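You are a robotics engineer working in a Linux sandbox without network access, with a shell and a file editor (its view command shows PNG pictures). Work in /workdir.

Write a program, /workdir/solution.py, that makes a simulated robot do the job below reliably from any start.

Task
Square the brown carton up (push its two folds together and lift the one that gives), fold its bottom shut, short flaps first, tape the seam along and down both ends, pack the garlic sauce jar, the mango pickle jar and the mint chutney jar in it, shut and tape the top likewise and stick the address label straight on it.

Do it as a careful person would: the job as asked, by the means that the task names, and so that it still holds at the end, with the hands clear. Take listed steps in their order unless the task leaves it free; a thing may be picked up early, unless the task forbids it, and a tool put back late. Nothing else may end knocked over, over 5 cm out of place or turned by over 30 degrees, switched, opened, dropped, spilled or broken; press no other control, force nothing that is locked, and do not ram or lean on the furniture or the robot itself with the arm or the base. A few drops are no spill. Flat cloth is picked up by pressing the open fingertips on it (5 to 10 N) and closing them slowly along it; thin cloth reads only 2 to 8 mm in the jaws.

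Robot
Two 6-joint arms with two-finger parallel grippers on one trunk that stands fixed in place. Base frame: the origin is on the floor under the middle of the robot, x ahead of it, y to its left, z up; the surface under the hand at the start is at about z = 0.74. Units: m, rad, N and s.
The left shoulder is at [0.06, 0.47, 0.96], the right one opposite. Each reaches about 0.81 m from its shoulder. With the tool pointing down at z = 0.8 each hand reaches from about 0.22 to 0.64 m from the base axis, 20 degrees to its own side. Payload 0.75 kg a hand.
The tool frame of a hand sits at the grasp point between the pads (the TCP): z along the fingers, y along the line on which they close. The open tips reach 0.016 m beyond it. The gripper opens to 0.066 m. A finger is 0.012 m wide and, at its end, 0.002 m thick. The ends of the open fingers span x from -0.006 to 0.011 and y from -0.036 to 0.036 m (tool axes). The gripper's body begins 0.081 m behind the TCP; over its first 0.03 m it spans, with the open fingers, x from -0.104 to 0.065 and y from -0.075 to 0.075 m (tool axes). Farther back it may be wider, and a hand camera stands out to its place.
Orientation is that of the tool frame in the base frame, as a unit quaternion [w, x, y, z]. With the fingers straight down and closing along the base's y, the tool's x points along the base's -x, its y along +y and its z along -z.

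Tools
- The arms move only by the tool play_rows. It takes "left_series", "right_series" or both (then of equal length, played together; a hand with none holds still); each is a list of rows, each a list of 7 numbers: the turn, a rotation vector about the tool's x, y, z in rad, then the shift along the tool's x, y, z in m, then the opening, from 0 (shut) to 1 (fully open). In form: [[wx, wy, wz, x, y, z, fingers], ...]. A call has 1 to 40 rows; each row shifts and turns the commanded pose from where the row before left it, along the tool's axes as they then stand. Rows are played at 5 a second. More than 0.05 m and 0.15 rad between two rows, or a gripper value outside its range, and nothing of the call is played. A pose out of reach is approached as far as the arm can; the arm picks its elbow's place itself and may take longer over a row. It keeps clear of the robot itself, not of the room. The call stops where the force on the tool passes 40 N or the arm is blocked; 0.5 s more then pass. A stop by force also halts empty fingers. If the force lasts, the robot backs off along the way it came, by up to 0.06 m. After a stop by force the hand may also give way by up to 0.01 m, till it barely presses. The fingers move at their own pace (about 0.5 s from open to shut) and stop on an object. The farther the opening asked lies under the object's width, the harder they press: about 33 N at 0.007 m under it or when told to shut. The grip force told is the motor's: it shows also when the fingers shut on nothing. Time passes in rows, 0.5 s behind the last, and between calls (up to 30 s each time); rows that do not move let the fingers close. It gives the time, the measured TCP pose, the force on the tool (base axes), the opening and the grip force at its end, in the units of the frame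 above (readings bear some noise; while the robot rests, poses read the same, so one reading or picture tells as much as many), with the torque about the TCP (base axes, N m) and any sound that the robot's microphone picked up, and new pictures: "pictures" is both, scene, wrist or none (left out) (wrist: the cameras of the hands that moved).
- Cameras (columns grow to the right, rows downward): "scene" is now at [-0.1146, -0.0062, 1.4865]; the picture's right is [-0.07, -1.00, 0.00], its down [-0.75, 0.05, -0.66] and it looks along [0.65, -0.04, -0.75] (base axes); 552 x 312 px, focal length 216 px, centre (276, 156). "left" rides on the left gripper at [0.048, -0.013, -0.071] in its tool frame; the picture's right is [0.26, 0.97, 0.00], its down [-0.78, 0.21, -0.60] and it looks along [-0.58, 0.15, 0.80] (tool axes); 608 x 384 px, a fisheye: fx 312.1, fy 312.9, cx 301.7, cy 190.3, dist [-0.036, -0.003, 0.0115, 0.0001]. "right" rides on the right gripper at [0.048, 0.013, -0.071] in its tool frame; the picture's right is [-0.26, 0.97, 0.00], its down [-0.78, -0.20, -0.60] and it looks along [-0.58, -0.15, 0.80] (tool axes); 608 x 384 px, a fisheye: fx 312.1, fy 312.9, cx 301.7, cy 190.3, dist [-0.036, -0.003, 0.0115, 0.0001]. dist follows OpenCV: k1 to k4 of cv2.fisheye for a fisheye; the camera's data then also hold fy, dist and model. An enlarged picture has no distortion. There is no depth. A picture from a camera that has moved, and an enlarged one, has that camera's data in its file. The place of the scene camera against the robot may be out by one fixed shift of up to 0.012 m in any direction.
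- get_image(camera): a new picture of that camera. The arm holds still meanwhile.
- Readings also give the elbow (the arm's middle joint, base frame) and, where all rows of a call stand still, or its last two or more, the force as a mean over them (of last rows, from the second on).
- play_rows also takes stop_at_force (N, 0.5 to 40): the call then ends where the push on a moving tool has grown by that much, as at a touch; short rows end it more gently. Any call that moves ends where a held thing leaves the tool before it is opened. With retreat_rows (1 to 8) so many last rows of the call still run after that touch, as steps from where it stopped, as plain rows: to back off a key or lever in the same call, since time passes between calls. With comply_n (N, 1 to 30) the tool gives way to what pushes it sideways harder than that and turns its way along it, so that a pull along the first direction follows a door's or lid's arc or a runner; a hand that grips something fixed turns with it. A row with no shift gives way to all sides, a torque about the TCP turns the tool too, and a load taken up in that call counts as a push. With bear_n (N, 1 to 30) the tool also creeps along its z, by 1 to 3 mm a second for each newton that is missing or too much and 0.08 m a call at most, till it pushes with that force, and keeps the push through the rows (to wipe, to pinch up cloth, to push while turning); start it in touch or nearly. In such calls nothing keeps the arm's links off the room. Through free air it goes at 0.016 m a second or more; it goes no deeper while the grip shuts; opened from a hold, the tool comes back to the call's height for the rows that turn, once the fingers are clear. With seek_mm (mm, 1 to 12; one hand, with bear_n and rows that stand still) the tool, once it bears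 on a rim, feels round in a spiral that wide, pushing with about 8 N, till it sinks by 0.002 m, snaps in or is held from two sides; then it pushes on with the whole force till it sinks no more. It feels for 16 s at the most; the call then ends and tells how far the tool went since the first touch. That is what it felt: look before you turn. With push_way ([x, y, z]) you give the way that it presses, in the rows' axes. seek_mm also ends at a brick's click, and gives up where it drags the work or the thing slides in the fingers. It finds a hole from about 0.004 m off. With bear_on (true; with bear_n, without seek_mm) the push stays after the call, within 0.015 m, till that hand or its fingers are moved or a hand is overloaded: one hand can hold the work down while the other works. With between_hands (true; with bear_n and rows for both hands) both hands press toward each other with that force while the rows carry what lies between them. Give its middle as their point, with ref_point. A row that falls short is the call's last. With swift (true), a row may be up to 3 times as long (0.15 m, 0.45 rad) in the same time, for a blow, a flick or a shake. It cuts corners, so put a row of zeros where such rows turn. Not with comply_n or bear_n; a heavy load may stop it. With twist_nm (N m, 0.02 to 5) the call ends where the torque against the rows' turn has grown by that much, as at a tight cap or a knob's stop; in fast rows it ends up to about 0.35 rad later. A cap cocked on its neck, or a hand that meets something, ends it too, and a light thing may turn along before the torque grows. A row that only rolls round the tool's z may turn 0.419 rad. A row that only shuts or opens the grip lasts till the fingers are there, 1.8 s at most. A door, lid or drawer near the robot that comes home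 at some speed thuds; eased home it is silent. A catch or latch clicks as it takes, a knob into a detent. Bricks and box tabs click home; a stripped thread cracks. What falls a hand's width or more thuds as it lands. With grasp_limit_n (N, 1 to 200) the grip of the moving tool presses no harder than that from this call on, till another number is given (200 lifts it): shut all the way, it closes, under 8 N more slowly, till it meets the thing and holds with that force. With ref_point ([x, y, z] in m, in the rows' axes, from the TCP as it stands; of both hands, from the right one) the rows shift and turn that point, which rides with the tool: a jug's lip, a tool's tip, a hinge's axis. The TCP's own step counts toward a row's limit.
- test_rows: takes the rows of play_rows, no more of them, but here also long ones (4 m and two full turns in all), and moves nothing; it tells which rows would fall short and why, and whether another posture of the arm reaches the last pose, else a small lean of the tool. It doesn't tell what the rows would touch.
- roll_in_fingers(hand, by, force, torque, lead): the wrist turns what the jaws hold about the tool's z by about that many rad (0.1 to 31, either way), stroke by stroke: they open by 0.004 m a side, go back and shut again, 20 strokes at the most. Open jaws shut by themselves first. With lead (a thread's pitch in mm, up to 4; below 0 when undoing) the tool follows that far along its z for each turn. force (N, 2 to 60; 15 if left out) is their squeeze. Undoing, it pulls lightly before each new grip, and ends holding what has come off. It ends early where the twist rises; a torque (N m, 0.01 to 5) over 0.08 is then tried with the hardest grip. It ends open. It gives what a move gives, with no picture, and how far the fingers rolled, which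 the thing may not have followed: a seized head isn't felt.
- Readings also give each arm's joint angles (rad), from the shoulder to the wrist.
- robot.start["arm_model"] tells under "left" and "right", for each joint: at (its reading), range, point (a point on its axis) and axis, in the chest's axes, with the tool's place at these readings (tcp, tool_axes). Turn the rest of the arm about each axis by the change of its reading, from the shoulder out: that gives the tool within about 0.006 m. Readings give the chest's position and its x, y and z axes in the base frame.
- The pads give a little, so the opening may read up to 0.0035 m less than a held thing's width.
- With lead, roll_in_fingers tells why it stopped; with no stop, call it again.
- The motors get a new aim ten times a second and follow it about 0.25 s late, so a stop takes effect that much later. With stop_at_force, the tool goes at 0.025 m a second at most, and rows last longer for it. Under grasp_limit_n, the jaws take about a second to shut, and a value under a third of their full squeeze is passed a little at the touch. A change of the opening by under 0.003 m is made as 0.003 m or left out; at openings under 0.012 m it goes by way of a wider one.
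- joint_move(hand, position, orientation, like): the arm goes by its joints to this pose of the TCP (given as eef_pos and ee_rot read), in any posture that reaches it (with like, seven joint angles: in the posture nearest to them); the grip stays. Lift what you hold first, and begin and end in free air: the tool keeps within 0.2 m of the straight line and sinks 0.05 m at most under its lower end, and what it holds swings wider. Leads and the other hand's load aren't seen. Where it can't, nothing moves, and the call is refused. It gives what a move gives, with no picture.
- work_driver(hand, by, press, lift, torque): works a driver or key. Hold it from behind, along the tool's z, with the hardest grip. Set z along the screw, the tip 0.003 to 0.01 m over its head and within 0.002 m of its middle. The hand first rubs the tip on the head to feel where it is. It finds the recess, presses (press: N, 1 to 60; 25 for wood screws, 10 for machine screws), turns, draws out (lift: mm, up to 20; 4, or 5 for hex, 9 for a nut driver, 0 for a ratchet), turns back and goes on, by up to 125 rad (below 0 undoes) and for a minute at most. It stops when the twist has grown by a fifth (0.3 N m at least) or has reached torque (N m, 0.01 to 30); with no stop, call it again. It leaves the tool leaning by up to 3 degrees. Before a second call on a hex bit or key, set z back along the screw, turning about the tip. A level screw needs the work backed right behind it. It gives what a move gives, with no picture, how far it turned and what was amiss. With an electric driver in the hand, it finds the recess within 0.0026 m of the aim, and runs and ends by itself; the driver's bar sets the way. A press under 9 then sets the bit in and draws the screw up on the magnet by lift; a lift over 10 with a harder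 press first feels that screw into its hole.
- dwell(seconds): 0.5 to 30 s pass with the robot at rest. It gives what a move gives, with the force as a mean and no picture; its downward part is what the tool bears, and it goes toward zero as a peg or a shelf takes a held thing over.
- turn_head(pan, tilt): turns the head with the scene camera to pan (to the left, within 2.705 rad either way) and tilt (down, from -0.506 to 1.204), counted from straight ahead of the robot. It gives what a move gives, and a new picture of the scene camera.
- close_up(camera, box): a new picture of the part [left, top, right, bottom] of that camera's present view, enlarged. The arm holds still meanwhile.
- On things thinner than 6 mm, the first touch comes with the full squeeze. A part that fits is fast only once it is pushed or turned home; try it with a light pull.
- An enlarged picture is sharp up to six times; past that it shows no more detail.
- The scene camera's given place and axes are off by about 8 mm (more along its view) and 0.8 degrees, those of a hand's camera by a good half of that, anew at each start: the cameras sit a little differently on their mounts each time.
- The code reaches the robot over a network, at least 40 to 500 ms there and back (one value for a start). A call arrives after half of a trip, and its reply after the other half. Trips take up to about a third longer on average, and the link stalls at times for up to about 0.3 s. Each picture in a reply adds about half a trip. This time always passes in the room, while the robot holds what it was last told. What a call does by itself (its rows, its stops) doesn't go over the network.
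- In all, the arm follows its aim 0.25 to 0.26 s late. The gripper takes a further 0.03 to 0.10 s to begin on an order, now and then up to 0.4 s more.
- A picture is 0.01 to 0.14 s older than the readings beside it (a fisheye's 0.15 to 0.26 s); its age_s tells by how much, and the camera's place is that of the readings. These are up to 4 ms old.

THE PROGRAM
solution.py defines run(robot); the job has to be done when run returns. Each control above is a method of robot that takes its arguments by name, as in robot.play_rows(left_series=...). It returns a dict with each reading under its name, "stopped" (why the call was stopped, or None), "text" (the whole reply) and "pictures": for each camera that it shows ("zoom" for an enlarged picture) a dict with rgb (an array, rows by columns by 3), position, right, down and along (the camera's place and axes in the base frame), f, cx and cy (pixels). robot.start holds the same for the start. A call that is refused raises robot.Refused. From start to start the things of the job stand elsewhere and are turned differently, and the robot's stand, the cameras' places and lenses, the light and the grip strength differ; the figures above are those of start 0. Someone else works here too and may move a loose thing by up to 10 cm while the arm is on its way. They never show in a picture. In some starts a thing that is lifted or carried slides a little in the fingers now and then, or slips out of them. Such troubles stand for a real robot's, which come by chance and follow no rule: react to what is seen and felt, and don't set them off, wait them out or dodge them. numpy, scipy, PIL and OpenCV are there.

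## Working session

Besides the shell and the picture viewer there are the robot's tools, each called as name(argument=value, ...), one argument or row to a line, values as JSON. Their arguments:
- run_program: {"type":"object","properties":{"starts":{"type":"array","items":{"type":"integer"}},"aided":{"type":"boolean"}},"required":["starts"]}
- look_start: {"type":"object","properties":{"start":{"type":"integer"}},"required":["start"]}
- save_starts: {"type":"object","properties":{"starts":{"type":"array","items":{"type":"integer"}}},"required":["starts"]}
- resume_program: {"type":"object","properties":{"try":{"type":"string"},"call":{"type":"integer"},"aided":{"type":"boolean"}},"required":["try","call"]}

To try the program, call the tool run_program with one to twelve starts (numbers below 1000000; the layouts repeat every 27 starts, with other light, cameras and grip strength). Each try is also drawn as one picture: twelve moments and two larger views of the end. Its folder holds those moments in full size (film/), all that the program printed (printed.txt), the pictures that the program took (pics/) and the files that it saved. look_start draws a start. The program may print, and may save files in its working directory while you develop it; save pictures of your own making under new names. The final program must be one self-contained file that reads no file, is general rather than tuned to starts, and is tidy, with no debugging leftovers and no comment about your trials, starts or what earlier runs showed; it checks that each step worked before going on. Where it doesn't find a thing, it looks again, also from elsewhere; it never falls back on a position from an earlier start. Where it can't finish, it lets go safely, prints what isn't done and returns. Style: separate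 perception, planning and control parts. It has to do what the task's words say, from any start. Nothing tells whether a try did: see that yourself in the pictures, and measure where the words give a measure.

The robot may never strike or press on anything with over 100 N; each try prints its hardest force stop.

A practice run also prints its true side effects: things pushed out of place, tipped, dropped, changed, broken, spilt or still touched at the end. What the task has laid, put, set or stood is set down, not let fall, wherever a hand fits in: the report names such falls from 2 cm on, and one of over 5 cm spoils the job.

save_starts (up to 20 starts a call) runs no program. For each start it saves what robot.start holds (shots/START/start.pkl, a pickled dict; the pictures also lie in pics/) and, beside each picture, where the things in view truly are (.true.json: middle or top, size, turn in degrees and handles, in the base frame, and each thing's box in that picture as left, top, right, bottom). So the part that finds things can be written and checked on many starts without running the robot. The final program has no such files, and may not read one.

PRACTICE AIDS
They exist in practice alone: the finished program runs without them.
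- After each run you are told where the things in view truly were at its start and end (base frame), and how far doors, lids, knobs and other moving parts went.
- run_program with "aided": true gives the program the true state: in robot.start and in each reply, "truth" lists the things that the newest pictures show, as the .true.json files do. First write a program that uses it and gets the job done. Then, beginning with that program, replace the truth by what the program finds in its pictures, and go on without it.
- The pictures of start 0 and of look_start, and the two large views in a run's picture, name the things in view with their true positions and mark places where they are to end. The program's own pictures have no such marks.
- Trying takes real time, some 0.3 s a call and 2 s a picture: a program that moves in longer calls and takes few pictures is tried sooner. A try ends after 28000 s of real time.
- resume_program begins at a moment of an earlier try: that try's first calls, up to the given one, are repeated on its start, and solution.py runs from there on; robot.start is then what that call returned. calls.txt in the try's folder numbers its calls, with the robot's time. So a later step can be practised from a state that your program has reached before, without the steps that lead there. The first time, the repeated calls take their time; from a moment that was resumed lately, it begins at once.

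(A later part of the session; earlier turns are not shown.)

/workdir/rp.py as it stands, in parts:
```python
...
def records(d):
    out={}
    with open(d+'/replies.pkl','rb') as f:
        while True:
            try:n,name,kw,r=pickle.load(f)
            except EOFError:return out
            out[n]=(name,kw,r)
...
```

```bash
cd /workdir && awk '$1>=430 && $1<=490' runs/094_start278/log.txt | cut -c1-200; grep -n "def plan_turning" -B2 -A28 src/d_plan.py; grep -n "def plan_roll" -B22 -A30 src/d_plan.py
```

```text
 431   845   heard snap
 433   852 lay_strip 2 
 433   852 > lay_gun (449 -347 769)
 440   865   find_gun right (457 -347 769) y5.6 moved 7.6 | TRUE (458 -343 769) y5.0 tilt0 
 442   872 find_carton (380 -134 861) y-42.8 sq92 stands up[85, 90, 80, 82] lo[0, 0, 0, 0] | TRUE (380 -129 861) y-43.1 z[ 0.   -0.01 -1.  ] sq90 bb90 fb90 lb90 rb90 
 443   872 seam_is_taped find_tape True 
 443   872 == turning the carton over
 443   872 > start l:(195,0):0.15 r:(45,0,1):1.00
 449   888 REFUSED joint_move it found no way there; nothing moved
 450   889 PRINT Trouble in turning the carton over: a pose was out of reach
 450   889 > recover
 450   889   > withdraw left right
 456   900   find_jar garlic sauce jar None (311 169 749) moved 0.1 | TRUE (312 176 782) y76.0 tilt0 
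 457   900   find_jar mango pickle jar None (330 246 749) moved 0.2 | TRUE (331 254 782) y76.0 tilt0 
 458   900   find_jar mint chutney jar None (349 324 749) moved 0.1 | TRUE (350 331 782) y76.0 tilt0 
 459   900   find_gun None (461 -346 769) y5.3 moved 4.2 | TRUE (458 -343 769) y5.0 tilt0 
 460   900   find_carton (381 -134 861) y-42.6 sq91 stands up[90, 90, 90, 90] lo[0, 0, 0, 0] | TRUE (380 -129 861) y-43.1 z[ 0.   -0.01 -1.  ] sq90 bb90 fb90 lb90 rb90 
 460   900 > start l:(195,0):0.17 r:(45,0,1):1.00
 466   915 REFUSED joint_move it found no way there; nothing moved
 467   916 PRINT Trouble in turning the carton over: a pose was out of reach
 467   916 > recover
 467   916   > withdraw left right
 475   928   _pass_straight_wrist hop 
 477   931   find_jar garlic sauce jar None (311 169 749) moved 0.0 | TRUE (312 176 782) y76.0 tilt0 
 478   931   find_jar mango pickle jar None (330 246 749) moved 0.1 | TRUE (331 254 782) y76.0 tilt0 
 479   931   find_jar mint chutney jar None (349 324 749) moved 0.0 | TRUE (350 331 782) y76.0 tilt0 
 480   931   find_gun None (461 -346 769) y5.4 moved 0.1 | TRUE (458 -343 769) y5.0 tilt0 
 481   931   find_carton (381 -134 861) y-42.6 sq91 stands up[90, 90, 90, 90] lo[0, 0, 0, 0] | TRUE (380 -129 861) y-43.1 z[ 0.   -0.01 -1.  ] sq90 bb90 fb90 lb90 rb90 
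 481   931 > start l:(195,0):0.16 r:(45,0,1):1.00
 486   945 REFUSED joint_move it found no way there; nothing moved
 487   946 PRINT Trouble in turning the carton over: a pose was out of reach
 487   946 > recover
 487   946   > withdraw left right
718-
719-
720:def plan_turning(carton, blocks, edge):
721-    """The state to lay the carton on its side in, so that it can then be stood on its other end."""
722-    def merit(goal):
723-        path, upright = carton.path_to(goal, -90), goal.placed(PACKING.wish, PACKING.wish[2], 180)
724-        room = path_merit(path, blocks)
725-        return room if room <= 0 else min(room, merit_of(lambda: plan_roll(path, blocks), lambda: plan_move(goal, upright, blocks[:1])))
726-
727-    goal, value = best_place(places_round(carton, (0.43, -0.14, -60), -90, blocks, edge, 0.02), merit, 0.25, 10)
728-    if value <= 0:
729-        raise Trouble("there is no room to turn the carton over")
730-    return goal
731-
732-
733-def plan_views(hand, mount, target, blocks, other, rng, count=8):
734-    """Postures, as unlike each other as can be, in which a hand's camera looks at a target; in an order that is quick to pass."""
735-    found = []
736-    for _ in range(5000):
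737-        look = rot(Z, rng.uniform(0, 360)) @ lean(X, rng.uniform(0, 55))
738-        along = unit(look + rng.normal(size=3) * 0.1)
739-        camera = pose(target - look * rng.uniform(0.24, 0.36), rot(along, rng.uniform(0, 360)) @ axes(along, x=X + 0.01 * Y))
740-        for q in postures(hand, camera @ np.linalg.inv(mount)):
741-            if ease(hand, q) > 0.15:
742-                balls = arm_balls(hand, q, 1.0)
743-                if min(room_gap(balls, blocks), own_gap(hand, balls), ball_gap(balls, other)) > 0.06:
744-                    found.append(q)
745-        if len(found) >= 150:
746-            break
747-    if len(found) < count:
748-        raise Trouble(f"the {hand} hand finds no room to look at the carton")
304-    for hand, along in zip(HANDS, (-0.14, 0.05)):
305-        choices = []
306-        for aside, slant, flip in itertools.product((0.0, -0.085, 0.085), (8, 16), (1, -1)):
307-            spots = [apply(c.K, [along, 0, aside]) + 0.004 * Z for c in path]
308-            away = level(spots[-1] - SHOULDER[hand])
309-            poses = [put([0, 0, TIP], spot, axes(lean(away, slant), x=flip * away)) for spot in spots]
310-            choices.append(([shifted(poses[0], 0.06 * Z)] + poses + [shifted(poses[-1], 0.06 * Z)], 0.01 * (slant - 8) + abs(aside), (aside, slant, flip)))
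311-        ways.append(find_ways(hand, choices, 0.0, blocks))
312-    return best_pair([ways])
313-
314-
315-def on_end_wall(carton, side, spot, R, gap):
316-    normal = side * carton.K[:3, 0]
317-    point = apply(carton.K, [side * HALF[0], *spot]) + max(gap - 0.01, 0) * Z
318-    return put([0, 0, TIP], point + normal * (gap + 0.006 * abs(R[:, 0] @ normal)), R)
319-
320-
321-def squeeze_steps(path):
322-    """The carton's state and the fingertips' distance from it as the hands come, carry it and leave."""
323-    return list(zip([path[0]] * 2 + path + [path[-1]] * 2, [0.03, 0.01] + [0.0] * len(path) + [0.01, 0.03]))
324-
325-
326:def plan_roll(path, blocks):
327-    """Ways for rolling the carton between its end walls: open fingertips, square to one wall, turn it, and shut ones are its pivot."""
328-    steps, spot = squeeze_steps(path), (-0.028, 0.024)
329-    work = [c.blocks() for c, _ in steps]
330-    turners, pivots = [], []
331-    for hand, side in zip(HANDS, (-1, 1)):
332-        turning, resting = [], []
333-        for turn, tilt in itertools.product((-30, -15, 0, 15, 30, 150, 165, 180, 195, 210), (-10, 0, 10)):
334-            R = axes(-side * X, x=Z) @ rot(Z, turn) @ rot(Y, tilt)
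335-            turning.append(([on_end_wall(c, side, spot, c.K[:3, :3] @ R, gap) for c, gap in steps], 0.02 * abs(tilt), (turn, tilt)))
336-        for tilt, turn, flip in itertools.product((45, 60), (-60, -30, 0, 30, 60), (1, -1)):
337-            R = axes(rot(X, turn) @ lean(-side * X, 90 - tilt), x=flip * X)
338-            resting.append(([on_end_wall(c, side, spot, rot(Z, c.yaw()) @ R, gap) for c, gap in steps], 0.002 * (abs(turn) + tilt - 45), (tilt, turn, flip)))
339-        turners.append(find_ways(hand, turning, 0.8, blocks, work))
340-        pivots.append(find_ways(hand, resting, 0.0, blocks, work))
341-    return best_pair([(turners[0], pivots[1]), (pivots[0], turners[1])])
342-
343-
344-def plan_pinch(path, flaps, asides, blocks):
345-    """Ways for moving the carton by one of these flaps, told by their panels, pinched so far from its middle."""
346-    states, ways = [path[0]] + path + [path[-1]], []
347-    panels = [c.panels() for c in states]
348-    for hand, flap in itertools.product(HANDS, flaps):
349-        choices = []
350-        for slant, flip, aside in itertools.product(range(-60, 61, 15), (1, -1), asides):
351-            R = axes(rot(Y, slant) @ -Z, y=flip * Y)
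352-            G = put([0, 0, TIP], [-aside * np.sign(R[0, 2] + 1e-6), 0, FLAP / 2 - 0.026], R)
353-            back = shifted(G, 0.045 * Z + 0.02 * (Z - R[:, 2]) * (aside > 0))
354-            holds = [back] + [G] * len(path) + [back]
355-            choices.append(([poses[flap] @ T for (poses, _), T in zip(panels, holds)], 0.003 * abs(slant) + aside, (flap, slant, flip, aside)))
356-        others = [[Block(T, 2 * h) for i, (T, h) in enumerate(zip(*p)) if i != flap] for p in panels]
```

```bash
cd /workdir && cat rp.py; python3 - <<'E'
from rp import *
R=records('/workdir/runs/094_start278')
for n in range(444,451):
    r=R[n][2]
    print(n,R[n][0],r if isinstance(r,str) else r['text'][:900].replace('\n',' | '))
E
```

```text
"""Offline access to recorded runs."""
import sys,os,glob,pickle
sys.path.insert(0,'/workdir')
import wrap
from wrap import *
G.save=False
def folder(r,n):return '/workdir/runs/%03d_start%d'%(r,n)
@functools.cache
def numbers(d):
    R=records(d);return dict(zip([k for k in R if not isinstance(R[k][2],str) and R[k][2]['pictures']][::-1],sorted({int(f.split('_')[0]) for f in os.listdir(d+'/pics')})[::-1]))
@functools.cache
def records(d):
    out={}
    with open(d+'/replies.pkl','rb') as f:
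        while True:
            try:n,name,kw,r=pickle.load(f)
            except EOFError:return out
            out[n]=(name,kw,r)
def with_rgb(d,n,r):
    if isinstance(r,str):return r
    return {**r,'pictures':{k:{**v,'rgb':cv2.imread('%s/pics/%03d_%s.png'%(d,numbers(d)[n],k))[...,::-1].copy()} for k,v in r['pictures'].items()}}
class Replay:
    """Gives the recorded pictures in order; a motion gives the last reading before the next picture."""
    class Refused(Exception):pass
    def __init__(s,d,n=0):s.d=d;s.R=records(d);s.n=n;s.start=with_rgb(d,0,s.R[0][2]) if n==0 else {}
    def __getattr__(s,name):
        def call(**kw):
            seen=('get_image','close_up','turn_head')
            nxt=min([k for k in s.R if k>s.n and s.R[k][0] in seen],default=None)
            if nxt is None:raise Stop
            if name in seen:
                while s.R[nxt][0]!=name or s.R[nxt][1].get('camera')!=kw.get('camera'):nxt=min(k for k in s.R if k>nxt)
                s.n=nxt;G.robot.n=nxt;return with_rgb(s.d,nxt,s.R[nxt][2])
            k=max(k for k in s.R if k<nxt and not isinstance(s.R[k][2],str) and 'left_eef_pos' in s.R[k][2])
            return {**s.R[k][2],'stopped':None,'text':''}
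        return call
def state(d,n,out=None):
    G.out=out or sys.stdout;G.robot=Proxy(Replay(d,n),n)
    if n==0:G.job=Job(G.robot)
    else:G.job,G.step,G.robot.n,G.robot.truth=Un(open('%s/st/%d.pkl'%(d,n),'rb')).load()
    return G.job
def view_at(job,d,n,R=None):
    """The view of call n under the job's calibration."""
    R=R or records(d);r=with_rgb(d,n,R[n][2]);name=R[n][1].get('camera','scene');p=list(r['pictures'].values())[0];e=job.eyes
    k=max(k for k in R if k<=n and not isinstance(R[k][2],str) and 'left_eef_pos' in R[k][2]);job.arms.reading=R[k][2]
    given=e.calibration.given_scene if name=='scene' else camera_pose(p)
    return View(p,e.place(name)@np.linalg.inv(given)@camera_pose(p),e.tint[name])
def show(ims,cols,name='/workdir/tmp/m.png',scale=1):
    ims=[np.dstack([np.uint8(np.clip(i,0,1)*255)]*3) if i.ndim==2 else i for i in ims];ims=[cv2.resize(i,None,fx=scale,fy=scale,interpolation=cv2.INTER_AREA) for i in ims]
    H=max(i.shape[0] for i in ims);W=max(i.shape[1] for i in ims);ims=[np.pad(i,((0,H-i.shape[0]),(0,W-i.shape[1]),(0,0))) for i in ims];ims+=[ims[0]*0]*(-len(ims)%cols)
    cv2.imwrite(name,np.vstack([np.hstack(ims[i:i+cols]) for i in range(0,len(ims),cols)])[...,::-1])
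def draw(v,c,col=(0,255,255)):
    poses,halves=c.panels();B=Boxes(halves,0.004);W,px,_=B.edges(v,poses);d=W-v.T[:3,3];n=np.linalg.norm(d,axis=1);im=v.rgb.copy()
    for x,y in px[first_hit(v.T[:3,3],d/n[:,None],poses,halves)>n-0.001].round().astype(int):
        if 0<=x<im.shape[1] and 0<=y<im.shape[0]:im[y,x]=col
    return im
def explain(hand,poses,opening,blocks,work=None,load=None):
    for path in joint_paths(hand,poses) or [None]:
        if path is None:print('  no path');continue
        r=[]
        for i,q in enumerate(path):
            b=arm_balls(hand,q,opening,load);r.append([ease(hand,q)/.25,room_gap(b,blocks)/.03,own_gap(hand,b)/.03,(0.01+room_gap(b[FINGERS:FINGERS+len(HAND_BALLS)],[TABLE_TOP]+(work[i] if work else [])))/.03])
        r=np.array(r);print('  ease/room/own/work',r.min(0).round(2),r.argmin(0),'of',len(r),path[0].round(1),path[-1].round(1))
444 play_rows time_s: 883.7 | left_eef_pos: [0.2249, -0.0625, 0.911] | left_ee_rot: [0.686, 0.365, 0.596, -0.204] | left_wrist_force: [0.2, 10.3, 5.1] | left_torque: [0.15, 0.15, -0.16] | left_finger_gap: 0.0525 | left_grasp_force: 0.0 | left_joint angles: [1.491, 0.653, 0.0, 1.941, 0.723, -1.168, -0.614] | left_elbow: [0.078, 0.241, 1.162] | right_eef_pos: [0.4768, -0.2548, 0.9328] | right_ee_rot: [-0.189, 0.843, -0.331, -0.379] | right_wrist_force: [-21.8, -3.9, -0.9] | right_torque: [-0.11, -0.26, -0.16] | right_finger_gap: 0.0 | right_grasp_force: 15.5 | right_joint angles: [0.194, 0.717, 0.0, 1.145, 0.733, 1.766, -2.239] | right_elbow: [0.297, -0.4241, 1.1472] | left joints allow a turn about the tool's z of: [1.396, -1.92] | right joints allow a turn about the tool's z of: [5.236, -0.698] | chest position: [0.0002, -0.0001, 0.96] | chest axes: [[1.0, 0.0, 0.0], [0.0, 1.0, 0.0], [0.0, 0.0, 1.0]] | head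 pan, tilt: [-0.099, 0.901]
445 play_rows time_s: 884.9 | left_eef_pos: [0.2244, -0.0624, 0.9107] | left_ee_rot: [0.688, 0.363, 0.595, -0.203] | left_wrist_force: [0.1, 9.4, 6.2] | left_torque: [0.26, 0.25, -0.21] | left_finger_gap: 0.0525 | left_grasp_force: 0.0 | left_joint angles: [1.492, 0.656, 0.0, 1.941, 0.724, -1.175, -0.614] | left_elbow: [0.0779, 0.241, 1.1609] | right_eef_pos: [0.4787, -0.2543, 0.9313] | right_ee_rot: [-0.192, 0.843, -0.334, -0.376] | right_wrist_force: [6.1, 1.7, 4.5] | right_torque: [0.12, 0.25, 0.13] | right_finger_gap: 0.0 | right_grasp_force: 15.0 | right_joint angles: [0.192, 0.717, 0.0, 1.147, 0.737, 1.756, -2.239] | right_elbow: [0.298, -0.424, 1.147] | right joints allow a turn about the tool's z of: [5.236, -0.698] | chest position: [0.0002, -0.0001, 0.96] | chest axes: [[1.0, 0.0, 0.0], [0.0, 1.0, 0.0], [0.0, 0.0, 1.0]] | head pan, tilt: [-0.099, 0.901]
446 play_rows time_s: 886.2 | left_eef_pos: [0.2243, -0.0628, 0.9108] | left_ee_rot: [0.689, 0.362, 0.595, -0.202] | left_wrist_force: [-0.2, 8.5, 6.7] | left_torque: [0.23, 0.25, -0.19] | left_finger_gap: 0.0525 | left_grasp_force: 0.1 | left_joint angles: [1.492, 0.656, 0.0, 1.939, 0.724, -1.175, -0.614] | left_elbow: [0.078, 0.2402, 1.161] | right_eef_pos: [0.477, -0.2551, 0.9343] | right_ee_rot: [-0.191, 0.842, -0.332, -0.38] | right_wrist_force: [-6.3, -1.4, 2.7] | right_torque: [0.1, 0.23, 0.1] | right_finger_gap: 0.0 | right_grasp_force: 14.9 | right_joint angles: [0.19, 0.714, 0.0, 1.147, 0.738, 1.766, -2.238] | right_elbow: [0.2969, -0.4239, 1.148] | right joints allow a turn about the tool's z of: [5.236, -0.698] | chest position: [0.0002, -0.0001, 0.96] | chest axes: [[1.0, 0.0, 0.0], [0.0, 1.0, 0.0], [0.0, 0.0, 1.0]] | head pan, tilt: [-0.099, 0.901]
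447 close_up 4.63 times; it has an f, cx and cy of its own
448 play_rows time_s: 887.9 | left_eef_pos: [0.2344, -0.0716, 0.8967] | left_ee_rot: [0.687, 0.362, 0.596, -0.203] | left_wrist_force: [-2.3, 12.3, 7.1] | left_torque: [-0.26, -0.22, 0.21] | left_finger_gap: 0.0525 | left_grasp_force: 0.0 | left_joint angles: [1.47, 0.712, 0.0, 1.887, 0.703, -1.168, -0.6] | left_elbow: [0.0839, 0.2301, 1.1481] | left hand out of reach, approached as far as the arm can: row 3 (row 3: the arm would meet the robot's body; short by 0.009 m and 0.0 rad) | right_eef_pos: [0.4651, -0.2403, 0.915] | right_ee_rot: [-0.195, 0.84, -0.338, -0.377] | right_wrist_force: [21.7, 3.5, -3.0] | right_torque: [-0.12, 0.19, 0.19] | right_finger_gap: 0.0 | right_grasp_force: 15.0 | right_joint angles: [0.222, 0.696, 0.0, 1.244, 0.749, 1.676, -2.265] | right_elbow: [0.292, -0.418, 1.1519] | left joints allow a turn about the tool's z of: [0.349, 0.0] | right joints allow a turn about the tool's z of: [5.236, -0.698] | chest posit
449 joint_move it found no way there; nothing moved
450 joint_move time_s: 889.0 | left_eef_pos: [0.2345, -0.0718, 0.8968] | left_ee_rot: [0.688, 0.362, 0.596, -0.203] | left_wrist_force: [-2.9, 10.5, 4.8] | left_torque: [-0.2, -0.17, 0.23] | left_finger_gap: 0.0525 | left_grasp_force: 0.1 | left_joint angles: [1.47, 0.712, 0.0, 1.887, 0.703, -1.168, -0.6] | left_elbow: [0.0839, 0.2301, 1.1481] | right_eef_pos: [0.4648, -0.24, 0.9127] | right_ee_rot: [-0.194, 0.84, -0.338, -0.377] | right_wrist_force: [-2.8, -0.2, 1.9] | right_torque: [0.07, -0.09, -0.08] | right_finger_gap: 0.0 | right_grasp_force: 15.4 | right_joint angles: [0.222, 0.7, 0.0, 1.248, 0.749, 1.672, -2.267] | right_elbow: [0.293, -0.4171, 1.151] | chest position: [0.0002, -0.0001, 0.96] | chest axes: [[1.0, 0.0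, 0.0], [0.0, 1.0, 0.0], [0.0, 0.0, 1.0]] | head pan, tilt: [-0.099, 0.901]
```

```bash
cd /workdir && cat src/c_space.py; sed -n 95,211p src/a_geometry.py
```

```text
from a_geometry import *

# ======================================================================
# Planning: free space
# ======================================================================

TABLE = 0.74
STRETCHED = 0.55  # The elbow's angle below which the joints' friction reads like a hard push.
HOME = {"left": pose([0.25, 0.42, 1.08], axes(lean(X, 10), x=-X)), "right": pose([0.25, -0.42, 1.08], axes(lean(X, 10), x=-X))}


class Block:
    """A box that the arms keep clear of."""

    def __init__(self, T, size):
        self.T, self.half = T, np.asarray(size, float) / 2

    def distance(self, points):
        d = np.abs((points - self.T[:3, 3]) @ self.T[:3, :3]) - self.half
        return np.linalg.norm(np.maximum(d, 0), axis=1) + np.minimum(d.max(axis=1), 0)


class Post(Block):
    """An upright cylinder that the arms keep clear of."""

    def __init__(self, foot, radius, height):
        super().__init__(pose(foot + Z * height / 2, np.eye(3)), [2 * radius, 2 * radius, height])

    def distance(self, points):
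        p = points - self.T[:3, 3]
        d = np.column_stack([np.hypot(p[:, 0], p[:, 1]), np.abs(p[:, 2])]) - self.half[1:]
        return np.linalg.norm(np.maximum(d, 0), axis=1) + np.minimum(d.max(axis=1), 0)


def standing(middle, yaw, size):
    """A block that stands on the table."""
    return Block(pose([middle[0], middle[1], TABLE + size[2] / 2], rot(Z, yaw)), size)


PLATFORM = Block(pose([-0.125, 0, 0.7], np.eye(3)), [0.6, 1.24, 0.28])
TABLE_TOP = Block(pose([0.7, 0, TABLE - 0.1], np.eye(3)), [1.1, 3.0, 0.2])

FINGER_BALLS = np.array([[0.0, 0.001, 0.010, 0.006], [0.0, 0.005, -0.006, 0.011], [0.0, 0.017, -0.064, 0.016]]
                        + [[s * x, y, z, 0.012] for s in (-1, 1) for x, y, z in ((0.009, 0.012, -0.027), (0.016, 0.017, -0.05))])
HAND_BALLS = np.array([[0, y, -0.088, 0.02] for y in (-0.04, -0.013, 0.013, 0.04)]
                      + [[x, y, -0.087, 0.013] for x in (-0.009, 0.009) for y in (-0.064, 0.064)]
                      + [[0.052, y, -0.081, 0.013] for y in (-0.013, 0.013)]
                      + [[x, y, z, 0.015] for x, z in ((-0.094, -0.11), (-0.075, -0.121)) for y in (-0.009, 0.009)]
                      + [[-0.045, 0, -0.128, 0.016], [-0.005, 0, -0.118, 0.028], [0, 0, -0.16, 0.032], [0, 0, -0.2, 0.04]])
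FINGERS = 2 * len(FINGER_BALLS)


def hand_balls(T, opening, load=None):
    """Balls (x, y, z, radius) that fill a hand at this pose, the fingers first, and what it holds."""
    finger = FINGER_BALLS + [0, opening * JAW / 2, 0, 0]
    balls = np.vstack([finger, finger * [1, -1, 1, 1], HAND_BALLS] + ([] if load is None else [load]))
    return np.column_stack([apply(T, balls[:, :3]), balls[:, 3]])


def arm_balls(hand, q, opening, load=None):
    elbow, wrist, T = links(hand, q)
    t = np.linspace(0, 1, 7)[:, None]
    line = np.vstack([wrist + t[1:] * (elbow - wrist), elbow + t[1:5] * (SHOULDER[hand] - elbow)])
    return np.vstack([hand_balls(T, opening, load), np.column_stack([line, np.full(len(line), 0.038)])])


def room_gap(balls, blocks):
    return min((float((b.distance(balls[:, :3]) - balls[:, 3]).min()) for b in blocks), default=1.0)


def ball_gap(a, b):
    return float((np.linalg.norm(a[:, None, :3] - b[:, :3], axis=2) - a[:, 3:] - b[:, 3]).min())


def own_gap(hand, balls):
    """How far a hand and its load are from the platform and from the foot and upper part of their own arm."""
    foot = np.array([[*(SHOULDER[hand] - k * Z), r] for k, r in ((0, 0.06), (0.07, 0.08))])
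    return min(room_gap(balls, [PLATFORM]), ball_gap(balls[:-10], np.vstack([foot, balls[-3:]])))


def ease(hand, q):
    """How far a posture is from the arm's limits, in rad: joint ends, full stretch and a straight wrist."""
    return min((q - JOINT_LOW).min(), (JOINT_HIGH - q).min(), (q[2] - STRETCHED) * 0.7, abs(q[4]) * 0.7)


def joint_path(hand, q, poses, margin=0.09, jump=1.2):
    """The unbroken joint path that leads on from q through a list of poses, or None."""
    path = [q]
    for T in poses:
        q = inverse(hand, T, path[-1])
        if not within_limits(q, margin) or np.abs(q - path[-1]).max() > jump:
            return None
        path.append(q)
    return path


def joint_paths(hand, poses):
    """The joint paths through a list of poses, one for each way of the wrist."""
    return list(filter(None, (joint_path(hand, q, poses[1:]) for q in postures(hand, poses[0]) if within_limits(q))))


def between(a, b, step=0.08):
    n = int(np.abs((b - a) * [1.5, 1.5, 1, 0.6, 0.6, 0.4]).max() / step) + 2
    return [a + (b - a) * t for t in np.linspace(0, 1, n)]


def find_route(start, goal, gap, wanted=0.03):
    """Joint angles to pass on the way to a goal so that gap(q) stays near what is wanted or what the ends allow."""
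    ends = [(q, min(gap(q), wanted)) for q in (start, goal)]

    def free(a, b):
        for q in between(a, b):
            needed = min(wanted, *(g + 0.03 * np.abs(q - e).max() for e, g in ends)) - 0.004
            if gap(q) < needed:
                return False
        return True

    if free(start, goal):
        return [goal]
    rng = np.random.default_rng(0)
    trees = [[[start]], [[goal]]]
    for turn in range(600):
        grown, other = trees[turn % 2], trees[1 - turn % 2]
        mix = rng.uniform()
        q = start * mix + goal * (1 - mix) + [0, -0.3, -0.1, 0, 0, 0] + rng.normal(size=6) * (0.2 + turn / 600)
        q = np.clip(q, np.maximum(JOINT_LOW + 0.1, [-9, -9, STRETCHED + 0.25, -9, -9, -9]), JOINT_HIGH - 0.1)
        branch = min(grown, key=lambda b: np.abs(b[-1] - q).sum() + 0.5 * len(b))
        if gap(q) < wanted or not free(branch[-1], q):
            continue
        grown.append(branch + [q])
        for rest in sorted(other, key=lambda b: np.abs(b[-1] - q).sum() + 0.5 * len(b))[:2]:
            if free(q, rest[-1]):
                route = grown[-1] + rest[::-1]
                return (route if turn % 2 == 0 else route[::-1])[1:]
    raise Trouble("there is no free way for the arm")
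    return pose(T[:3, 3] + d, T[:3, :3])


def turned(T, R, about):
    return pose(about + R @ (T[:3, 3] - about), R @ T[:3, :3])


def blend(A, B, t):
    turn = rot_log(A[:3, :3].T @ B[:3, :3])
    return pose(A[:3, 3] + (B[:3, 3] - A[:3, 3]) * t, A[:3, :3] @ rot_exp(turn * t))


def apart(A, B):
    """Distance and angle between two poses."""
    return np.linalg.norm(B[:3, 3] - A[:3, 3]), np.linalg.norm(rot_log(A[:3, :3].T @ B[:3, :3]))


def alike(A, B, times=1.0):
    """Whether two poses are within a centimetre and a tenth of a radian of each other, or so many times that."""
    distance, angle = apart(A, B)
    return distance < 0.01 * times and angle < 0.1 * times


# ======================================================================
# Arm model
# ======================================================================

SHOULDER = {"left": np.array([0.06, 0.47, 0.96]), "right": np.array([0.06, -0.47, 0.96])}
MIRROR = {"left": -1.0, "right": 1.0}
UPPER_ARM, FOREARM, HAND_LENGTH, ELBOW_SET = 0.3059, 0.300, 0.1997, np.arctan2(0.06, 0.3)
JOINT_LOW = np.array([-3.054, -1.815, 0.035, -3.054, -1.8326, -3.054])
JOINT_HIGH = np.array([3.054, 1.2217, 3.106, 3.054, 2.199, 3.054])
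JOINT_STIFFNESS = np.array([300.0, 350.0, 380.0, 90.0, 90.0, 15.0])
JAW = 0.066
TIP = 0.016


def _rz(a):
    c, s = np.cos(a), np.sin(a)
    return np.array([[c, -s, 0], [s, c, 0], [0, 0, 1]])


def _ry(a):
    c, s = np.cos(a), np.sin(a)
    return np.array([[c, 0, s], [0, 1, 0], [-s, 0, c]])


def links(hand, q):
    """Elbow, wrist and tool pose at the joint angles q."""
    m = MIRROR[hand]
    waist = _rz(m * q[0])
    elbow = SHOULDER[hand] + waist @ _ry(q[1] + ELBOW_SET)[:, 2] * UPPER_ARM
    fore = waist @ _ry(q[1] + q[2])
    wrist = elbow + fore[:, 2] * FOREARM
    R = fore @ _rz(m * q[3]) @ _ry(q[4]) @ _rz(m * q[5])
    return elbow, wrist, pose(wrist + R[:, 2] * HAND_LENGTH, R)


def forward(hand, q):
    return links(hand, q)[2]


def postures(hand, T):
    """The joint angles that reach a pose: wrist bent forward first, then backward."""
    m = MIRROR[hand]
    d = T[:3, 3] - T[:3, 2] * HAND_LENGTH - SHOULDER[hand]
    reach = np.linalg.norm(d)
    if not 0.12 < reach < UPPER_ARM + FOREARM - 0.002:
        return []
    waist, pitch = np.arctan2(d[1], d[0]), np.arctan2(np.hypot(d[0], d[1]), d[2])
    upper = pitch - np.arccos((UPPER_ARM**2 + reach**2 - FOREARM**2) / (2 * UPPER_ARM * reach))
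    fore = pitch + np.arccos((FOREARM**2 + reach**2 - UPPER_ARM**2) / (2 * FOREARM * reach))
    M = (_rz(waist) @ _ry(fore)).T @ T[:3, :3]
    return [np.array([m * waist, upper - ELBOW_SET, fore - upper + ELBOW_SET,
                      m * np.arctan2(s * M[1, 2], s * M[0, 2]), s * np.arccos(np.clip(M[2, 2], -1, 1)),
                      m * np.arctan2(s * M[2, 1], -s * M[2, 0])]) for s in (1, -1)]


def inverse(hand, T, near):
    """The joint angles for a pose that follow on from the angles near, or None."""
    found = postures(hand, T)
    for q in found:
        q[[3, 5]] += 2 * np.pi * np.round((near - q)[[3, 5]] / (2 * np.pi))
    return min(found, key=lambda q: np.abs(q - near).sum(), default=None)


def drawn_in(hand, T, most=0.02):
    """A pose that is just out of reach, drawn toward the shoulder till it is in reach."""
    d = T[:3, 3] - T[:3, 2] * HAND_LENGTH - SHOULDER[hand]
    return shifted(T, -unit(d) * np.clip(np.linalg.norm(d) - (UPPER_ARM + FOREARM - 0.003), 0, most))


def within_limits(q, margin=0.09):
    return q is not None and (q > JOINT_LOW + margin).all() and (q < JOINT_HIGH - margin).all()


def joint_lag(hand, q):
    """How far the soft joints rest from their command: the sag, and half the friction band."""
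    m = MIRROR[hand]
    elbow, wrist, T = links(hand, q)
    out = _rz(m * q[0])[:, 0]
    upper, fore, tool = (elbow - SHOULDER[hand]) @ out, (wrist - elbow) @ out, T[:3, 2] @ out
    frame = _rz(m * q[0]) @ _ry(q[1] + q[2])
    weight = np.cross(T[:3, 2], -Z)
    sag = [0.0, 2 + 66 * upper + 42 * fore + 4 * tool, 4.0,
           6 * m * weight @ frame[:, 2], 6 * weight @ (frame @ _rz(m * q[3]))[:, 1], 0.0]
    band = [3.0, 10.4 + 28 * upper + 15.7 * fore, 7.5, 3.3, 4.6, 3.4]
    return np.array(sag) * 1e-3, np.array(band) * 1e-3


def jacobian(hand, q, spot=(0, 0, 0)):
    """How a spot of the tool shifts (first three rows) and the tool turns with each joint."""
    T, columns = forward(hand, q), []
    for d in np.eye(6) * 1e-5:
        U = forward(hand, q + d)
        columns.append(np.r_[apply(U, spot) - apply(T, spot), rot_log(U[:3, :3] @ T[:3, :3].T)])
    return np.column_stack(columns) / 1e-5
```

```bash
cd /workdir && sed -n 1,303p src/d_plan.py
```

```text
from c_space import *

# ======================================================================
# Planning: the carton and the tape gun
# ======================================================================

HINGE_LONG, HINGE_SHORT, CARD = 0.21, 0.14, 0.0037
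HALF = np.array([HINGE_LONG / 2 + CARD, HINGE_SHORT / 2 + CARD, 0.0505])
FLAP, SLOT, FLAT = 0.0705, 0.003, 2.0
FAR, RIGHT, NEAR, LEFT = range(4)
OUTWARD = (Y, X, -Y, -X)
SKIN = np.array([p for p in itertools.product(*(np.linspace(-1, 1, n) for n in (13, 7, 9))) if np.abs(p).max() == 1])
OPEN, AJAR, SHUT = (0, 0, 0, 0), (45, 88, 45, 88), (90, 90, 90, 90)


class Carton:
    """The carton's pose, the angle between its walls and the fold angles of its flaps, by side.

    Its frame lies in the middle of its walls, x along it to the right. The upper flaps are those at +z."""

    def __init__(self, K, lower=OPEN, upper=OPEN, square=90.0):
        self.K, self.lower, self.upper, self.square = K, lower, upper, square

    def but(self, **changes):
        return Carton(**{**vars(self), **changes})

    def panels(self):
        """Poses and half sizes of the four walls, the lower flaps and the upper flaps."""
        e = HINGE_SHORT / 2 * heading(-self.square)
        corners = [-e - X * HINGE_LONG / 2, -e + X * HINGE_LONG / 2, e + X * HINGE_LONG / 2, e - X * HINGE_LONG / 2]
        poses, halves = np.tile(np.eye(4), (12, 1, 1)), np.zeros((12, 3))
        for i in range(4):
            a, b = corners[i], corners[(i + 1) % 4]
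            length = np.linalg.norm(b - a)
            along = (b - a) / length
            out = np.array([-along[1], along[0], 0])
            middle, height = (a + b) / 2 + out * CARD / 2, HALF[2] - CARD * (i % 2)
            poses[i, :3], halves[i] = np.column_stack([along, out, Z, middle]), [length / 2, CARD / 2, height]
            for k, end, angles in ((4, -1, self.lower), (8, 1, self.upper)):
                t = np.radians(angles[i])
                up, face = end * Z * np.cos(t) - out * np.sin(t), out * np.cos(t) + end * Z * np.sin(t)
                poses[k + i, :3] = np.column_stack([along * end, face, up, middle + end * height * Z + up * FLAP / 2])
                halves[k + i] = [length / 2 - SLOT, CARD / 2, FLAP / 2]
        return self.K @ poses, halves

    def block(self):
        """One block round all of it."""
        corners = self.but(K=np.eye(4)).corners().reshape(-1, 3)
        low, high = corners.min(axis=0), corners.max(axis=0)
        return Block(self.K @ pose((low + high) / 2, np.eye(3)), high - low)

    def room(self, blocks):
        """How far it is from these blocks."""
        block = self.block()
        return min(float(b.distance(apply(block.T, SKIN * block.half)).min()) for b in blocks)

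    def blocks(self):
        """A block for the walls and the lower flaps, and one for each upper flap that stands up."""
        poses, halves = self.panels()
        return [self.but(upper=SHUT).block()] + [Block(T, 2 * h) for T, h, a in zip(poses[8:], halves[8:], self.upper) if a < 80]

    def corners(self):
        """The corners of each panel."""
        poses, halves = self.panels()
        return np.einsum("nij,nkj->nki", poses[:, :3, :3], CORNERS * halves[:, None]) + poses[:, None, :3, 3]

    def rested(self):
        """The carton raised or lowered till it rests on the table."""
        return self.but(K=shifted(self.K, (TABLE - self.corners()[..., 2].min()) * Z))

    def placed(self, middle, yaw, roll=0.0):
        """The carton at rest at this place, rolled about its length from standing."""
        return self.but(K=pose([middle[0], middle[1], 0], rot(Z, yaw) @ rot(X, roll))).rested()

    def folded(self, side, angle):
        return self.but(upper=[angle if i == side else a for i, a in enumerate(self.upper)])

    def stands(self):
        return self.K[2, 2] > 0.7

    def flat(self):
        return self.square < 12

    def taped(self):
        return tuple(self.upper) == SHUT

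    def middle(self):
        return self.K[:3, 3]

    def turned_over(self):
        """The same carton, told from its other end."""
        lower, upper = ([a[NEAR], a[RIGHT], a[FAR], a[LEFT]] for a in (self.upper, self.lower))
        return Carton(self.K @ pose([0, 0, 0], rot(X, 180)), lower, upper, 180 - self.square)

    def upright(self):
        return self.turned_over() if self.K[2, 2] < -0.7 else self

    def yaw(self):
        return yaw_of(self.K[:3, 0])

    def path_to(self, goal, roll=0.0, height=0.13):
        """The carton's states as it is slid to a goal or, with a roll about its length, lifted, rolled and set down."""
        start, yaw = self.K, (goal.yaw() - self.yaw() + 180) % 360 - 180
        path = []
        for t in np.linspace(0, 1, int(max(abs(roll) / 15, abs(yaw) / 12, apart(start, goal.K)[0] / 0.04, 1)) + 2):
            state = self.but(K=pose(start[:3, 3] * (1 - t) + goal.K[:3, 3] * t, rot(Z, yaw * t) @ start[:3, :3] @ rot(X, roll * t)))
            if roll:
                state.K[2, 3] = max(state.rested().K[2, 3] + 0.02, TABLE + height)
            path.append(state)
        return [self] + path + [goal] if roll else path


def lying_flat(middle, yaw, square=FLAT):
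    """The carton as it lies on a long wall, with this angle between its walls."""
    return Carton(np.eye(4), square=square).placed(middle, yaw, -90)


# The gun's frame lies in its middle: x from the handle to the nose, z from its side plate to its roll.
ROLLER, GUN_WEIGHT = np.array([0.1415, -0.0505, 0.0]), 4.5
GUN_BALLS = np.array([[0.035 + 0.03 * np.cos(t), 0.008 + 0.03 * np.sin(t), 0, 0.031] for t in np.radians(np.arange(0, 360, 60))]
                     + [[0.1415, -0.0505, z, 0.014] for z in (-0.016, 0.016)] + [[0.105, -0.035, z, 0.02] for z in (-0.012, 0.012)]
                     + [[x, -0.017, 0, 0.018] for x in (-0.05, -0.08, -0.11, -0.14)])
GUN_GRIP, GUN_HEIGHT = pose([-0.04, -0.017, -0.007], axes(lean(X, 35), y=-Y)), TABLE + 0.029


def drooped(grip, angle):
    """The grip after the gun's head has sunk by this angle round the line between the fingers."""
    return turned(grip, rot(Y, -angle), grip[:3, 3])


def gun_blocks(gun):
    """Blocks round the roll, the handle and the nose of the gun as it lies."""
    yaw = yaw_of(gun[:3, 0])
    return [Post(apply(gun, [0.035, 0.008, TABLE - GUN_HEIGHT]), 0.056, 0.052), standing(apply(gun, [-0.088, -0.017, 0]), yaw, [0.13, 0.022, 0.046]),
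            standing(apply(gun, [0.115, -0.04, 0]), yaw, [0.08, 0.045, 0.058])]


JAR_RADIUS, JAR_HEIGHT = 0.024, 0.066
JAR_BALLS = np.array([[0, 0, z, JAR_RADIUS] for z in (0.018, 0.046)])


def jar_grip(slant):
    """The tool's pose over a jar's foot when it holds the lid."""
    return put([0, 0, 0.008], (JAR_HEIGHT - 0.014) * Z, axes(lean(-X, slant), x=X))


def jar_post(foot):
    return Post(foot, JAR_RADIUS, JAR_HEIGHT)


def held_balls(grip, balls):
    return np.column_stack([apply(np.linalg.inv(grip), balls[:, :3]), balls[:, 3]])


# ======================================================================
# Planning: the hands' ways
# ======================================================================

class Way:
    """A joint path for one hand and how good it is: 1 with room and ease to spare, under 0 if it cannot be taken."""

    def __init__(self, hand, poses, path, opening, load, merit, note):
        self.hand, self.poses, self.path, self.merit, self.note = hand, poses, path, merit, note
        self.grips = list(np.broadcast_to(opening, len(poses)))
        self.balls = [arm_balls(hand, q, g, load) for q, g in zip(path, self.grips)]

    def begins_like(self, other):
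        return np.abs(self.path[0] - other.path[0]).max() < 0.2


def find_ways(hand, choices, opening, blocks, work=None, load=None, tight=None):
    """Ways for (poses, cost, note) choices, the best first.

    For each pose, work holds blocks that only fingers and load may touch, and tight holds blocks that the fingers pass closely."""
    ways = []
    for poses, cost, note in choices:
        for path in joint_paths(hand, poses):
            merit = min(min(ease(hand, q) for q in path) / 0.25, 1.0)
            if merit < 0:
                continue
            way = Way(hand, poses, path, opening, load, merit, note)
            gaps = [room_gap(np.vstack(way.balls), blocks)] + [own_gap(hand, b) for b in way.balls]
            for i, balls in enumerate(way.balls):
                gaps.append(0.01 + room_gap(balls[FINGERS:FINGERS + len(HAND_BALLS)], [TABLE_TOP] + (work[i] if work else [])))
                gaps.append(3 * room_gap(balls[:FINGERS], tight[i] if tight else []))
            way.merit = min(merit, min(gaps) / 0.03)
            if way.merit > 0:
                way.merit -= cost
                ways.append(way)
    return best_first(ways)


def best_first(ways):
    return sorted(ways, key=lambda w: -w.merit)


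def best_way(ways, what, like=None):
    """The best of these ways; one that begins as another way does is favoured."""
    if not ways:
        raise Trouble(f"no hand finds a way to {what}")
    return max(ways, key=lambda way: way.merit + 0.4 * (like is not None and way.begins_like(like)))


def best_pair(choices, most=12):
    """Of pairs of lists of left and right ways, the best two ways that keep the arms apart when they are taken in step."""
    best = None
    for a, b in itertools.chain(*(itertools.product(lefts[:most], rights[:most]) for lefts, rights in choices)):
        merit = min(a.merit, b.merit) + 0.2 * max(a.merit, b.merit)
        if best is None or merit > best[0]:
            gap = min(ball_gap(p, q) for p, q in zip(a.balls, b.balls))
            merit += min(gap / 0.03 - 1, 0)
            if gap > 0 and (best is None or merit > best[0]):
                best = (merit, a, b)
    if best is None:
        raise Trouble("the hands find no way round the carton")
    return best[1:]


def way_beside(ways, balls):
    """The best of these ways that keeps clear of the other arm's balls."""
    for way in ways:
        way.merit += min(ball_gap(np.vstack(way.balls), balls) / 0.03 - 1, 0)
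    ways = [way for way in best_first(ways) if ball_gap(np.vstack(way.balls), balls) > 0.005]
    if not ways:
        raise Trouble("the hands are in each other's way")
    return ways[0]


class Tube:
    """Hand poses for squaring the lying carton up. Its frame lies on the table at the left fold, with x toward the right one."""

    TIPS = {"left": np.array([-0.006, 0, TIP]), "right": np.array([0, -JAW / 2, TIP])}
    # The angle between the walls and the squeeze, as the right fold is lifted till the carton gives.
    LIFT = ((FLAT, 0.007), (3.5, 0.012), (5, 0.018), (6.5, 0.026), (8.7, 0.033), (11, 0.04), (15, 0.046), (20, 0.048), (26, 0.046), (32, 0.04))
    # The angle, the lower wall's rise, the squeeze, the lowest hinge's share of a shift to the right and its lift: past square and back.
    BEND = ((45, 6, 0.014, 0, 0.004), (70, 22, 0.006, 0.25, 0.01), (95, 30, 0.005, 0.6, 0.01), (123, 36, 0.008, 0.9, 0.01), (137, 38, 0.008, 0.9, 0.01))
    EASE = ((125, 30, 0.008, 0.9, 0.01), (110, 15, 0.005, 1, 0.002), (104, 6, 0.003, 1, 0), (98, 4, 0.003, 1, 0), (92, 4, 0.003, 1, 0),
            (88, 3, 0.001, 1, 0), (85, 2, -0.004, 1, 0), (82, 1, -0.012, 1, 0))

    def __init__(self, carton, aside, shift):
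        fold = apply(carton.panels()[0][FAR], [-HINGE_LONG / 2, 0, aside])
        self.T, self.shift, self.slack = pose([fold[0], fold[1], TABLE], rot(Z, carton.yaw())), shift, np.zeros(3)

    def left(self, point, slant=12):
        return self.T @ put(self.TIPS["left"], point, axes(lean(X, slant), x=-X))

    def right(self, point, slant=25):
        return self.T @ put(self.TIPS["right"], point, axes(lean(-X, slant), y=-X))

    @staticmethod
    def right_fold(square, rise=0.0):
        """Where the right fold is from the lowest hinge."""
        return HINGE_SHORT * rot(Y, rise - square) @ X + CARD * Z

    def span(self, square):
        """The distance between the folds."""
        return np.linalg.norm(HINGE_LONG * X + self.right_fold(square) - CARD * Z)

    def align(self, left_tip, right_tip, square):
        """Take over where the fingertips are felt to be when they touch the folds."""
        self.T = pose(left_tip, rot(Z, yaw_of(right_tip - left_tip)))
        self.slack = apply(np.linalg.inv(self.T), right_tip) - HINGE_LONG * X - self.right_fold(square)

    def hands(self, square, rise, squeeze, share=0.0, lift=0.0):
        """The poses of both hands as they squeeze the folds together."""
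        hinge = np.array([HINGE_LONG + share * self.shift, 0, lift])
        a, c = hinge - HINGE_LONG * rot(Y, rise) @ X, hinge + self.right_fold(square, rise)
        c = c + (squeeze - self.slack[0]) * unit(a - c) + self.slack[2] * Z
        return self.left(a, max(12, 0.45 * square - 4 if rise else 0, square - rise - 36)), self.right(c, max(25, rise + 19))

    def beside(self, height):
        """The poses of both hands outside the folds of the flat carton."""
        return self.left([-0.012, 0, height + 0.002]), self.right([HINGE_LONG + HINGE_SHORT + 0.012, 0, height])

    def outcomes(self, carton):
        """The states that the carton may be left in."""
        fold = apply(self.T, HINGE_LONG / 2 * X) + carton.K[:3, 2] * ((carton.middle() - self.T[:3, 3]) @ carton.K[:3, 2])
        return [lying_flat(fold + self.T[:3, 0] * (shift + HINGE_SHORT / 2 * np.cos(np.radians(square))), carton.yaw(), square)
                for square, shift in ((83, self.shift + 0.01), (55, self.shift / 2), (25, 0.01), (FLAT, 0.01))]

    def leave(self):
        left, right = self.hands(*self.EASE[-1])
        u = self.T[:3, 0]
        return [(shifted(left, -0.02 * u + 0.005 * Z), shifted(right, 0.03 * u + 0.03 * Z)), (shifted(left, -0.03 * u + 0.16 * Z), shifted(right, 0.06 * u + 0.1 * Z))]


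def plan_squaring(carton, blocks):
    """The ways of both hands for squaring the carton up; their note is the tube."""
    pairs = []
    for aside, shift in itertools.product((0.0, -0.018, 0.018, -0.032, 0.032), (0.08, 0.05, 0.11) if carton.flat() else (0.08, 0.05, 0.02, -0.01)):
        tube = Tube(carton, aside, shift)
        keys = [tube.hands(*key) for key in ((11, 0, 0.02),) + tube.BEND + tube.EASE]
        poses = zip(*[tube.beside(0.17), tube.beside(0.004)] + keys + tube.leave())
        cost = 4 * abs(aside) + 3 * abs(shift - 0.08)
        pairs.append([find_ways(hand, [(list(p), cost, tube)], opening, blocks) for hand, p, opening in zip(HANDS, poses, (0.4, 1.0))])
        if all(ways and ways[0].merit > 0.6 for ways in pairs[-1]):
            break
    return best_pair(pairs)


def plan_sliding(path, blocks):
    """Ways for sliding the flat carton along under the shut fingertips of both hands."""
    ways = []
```

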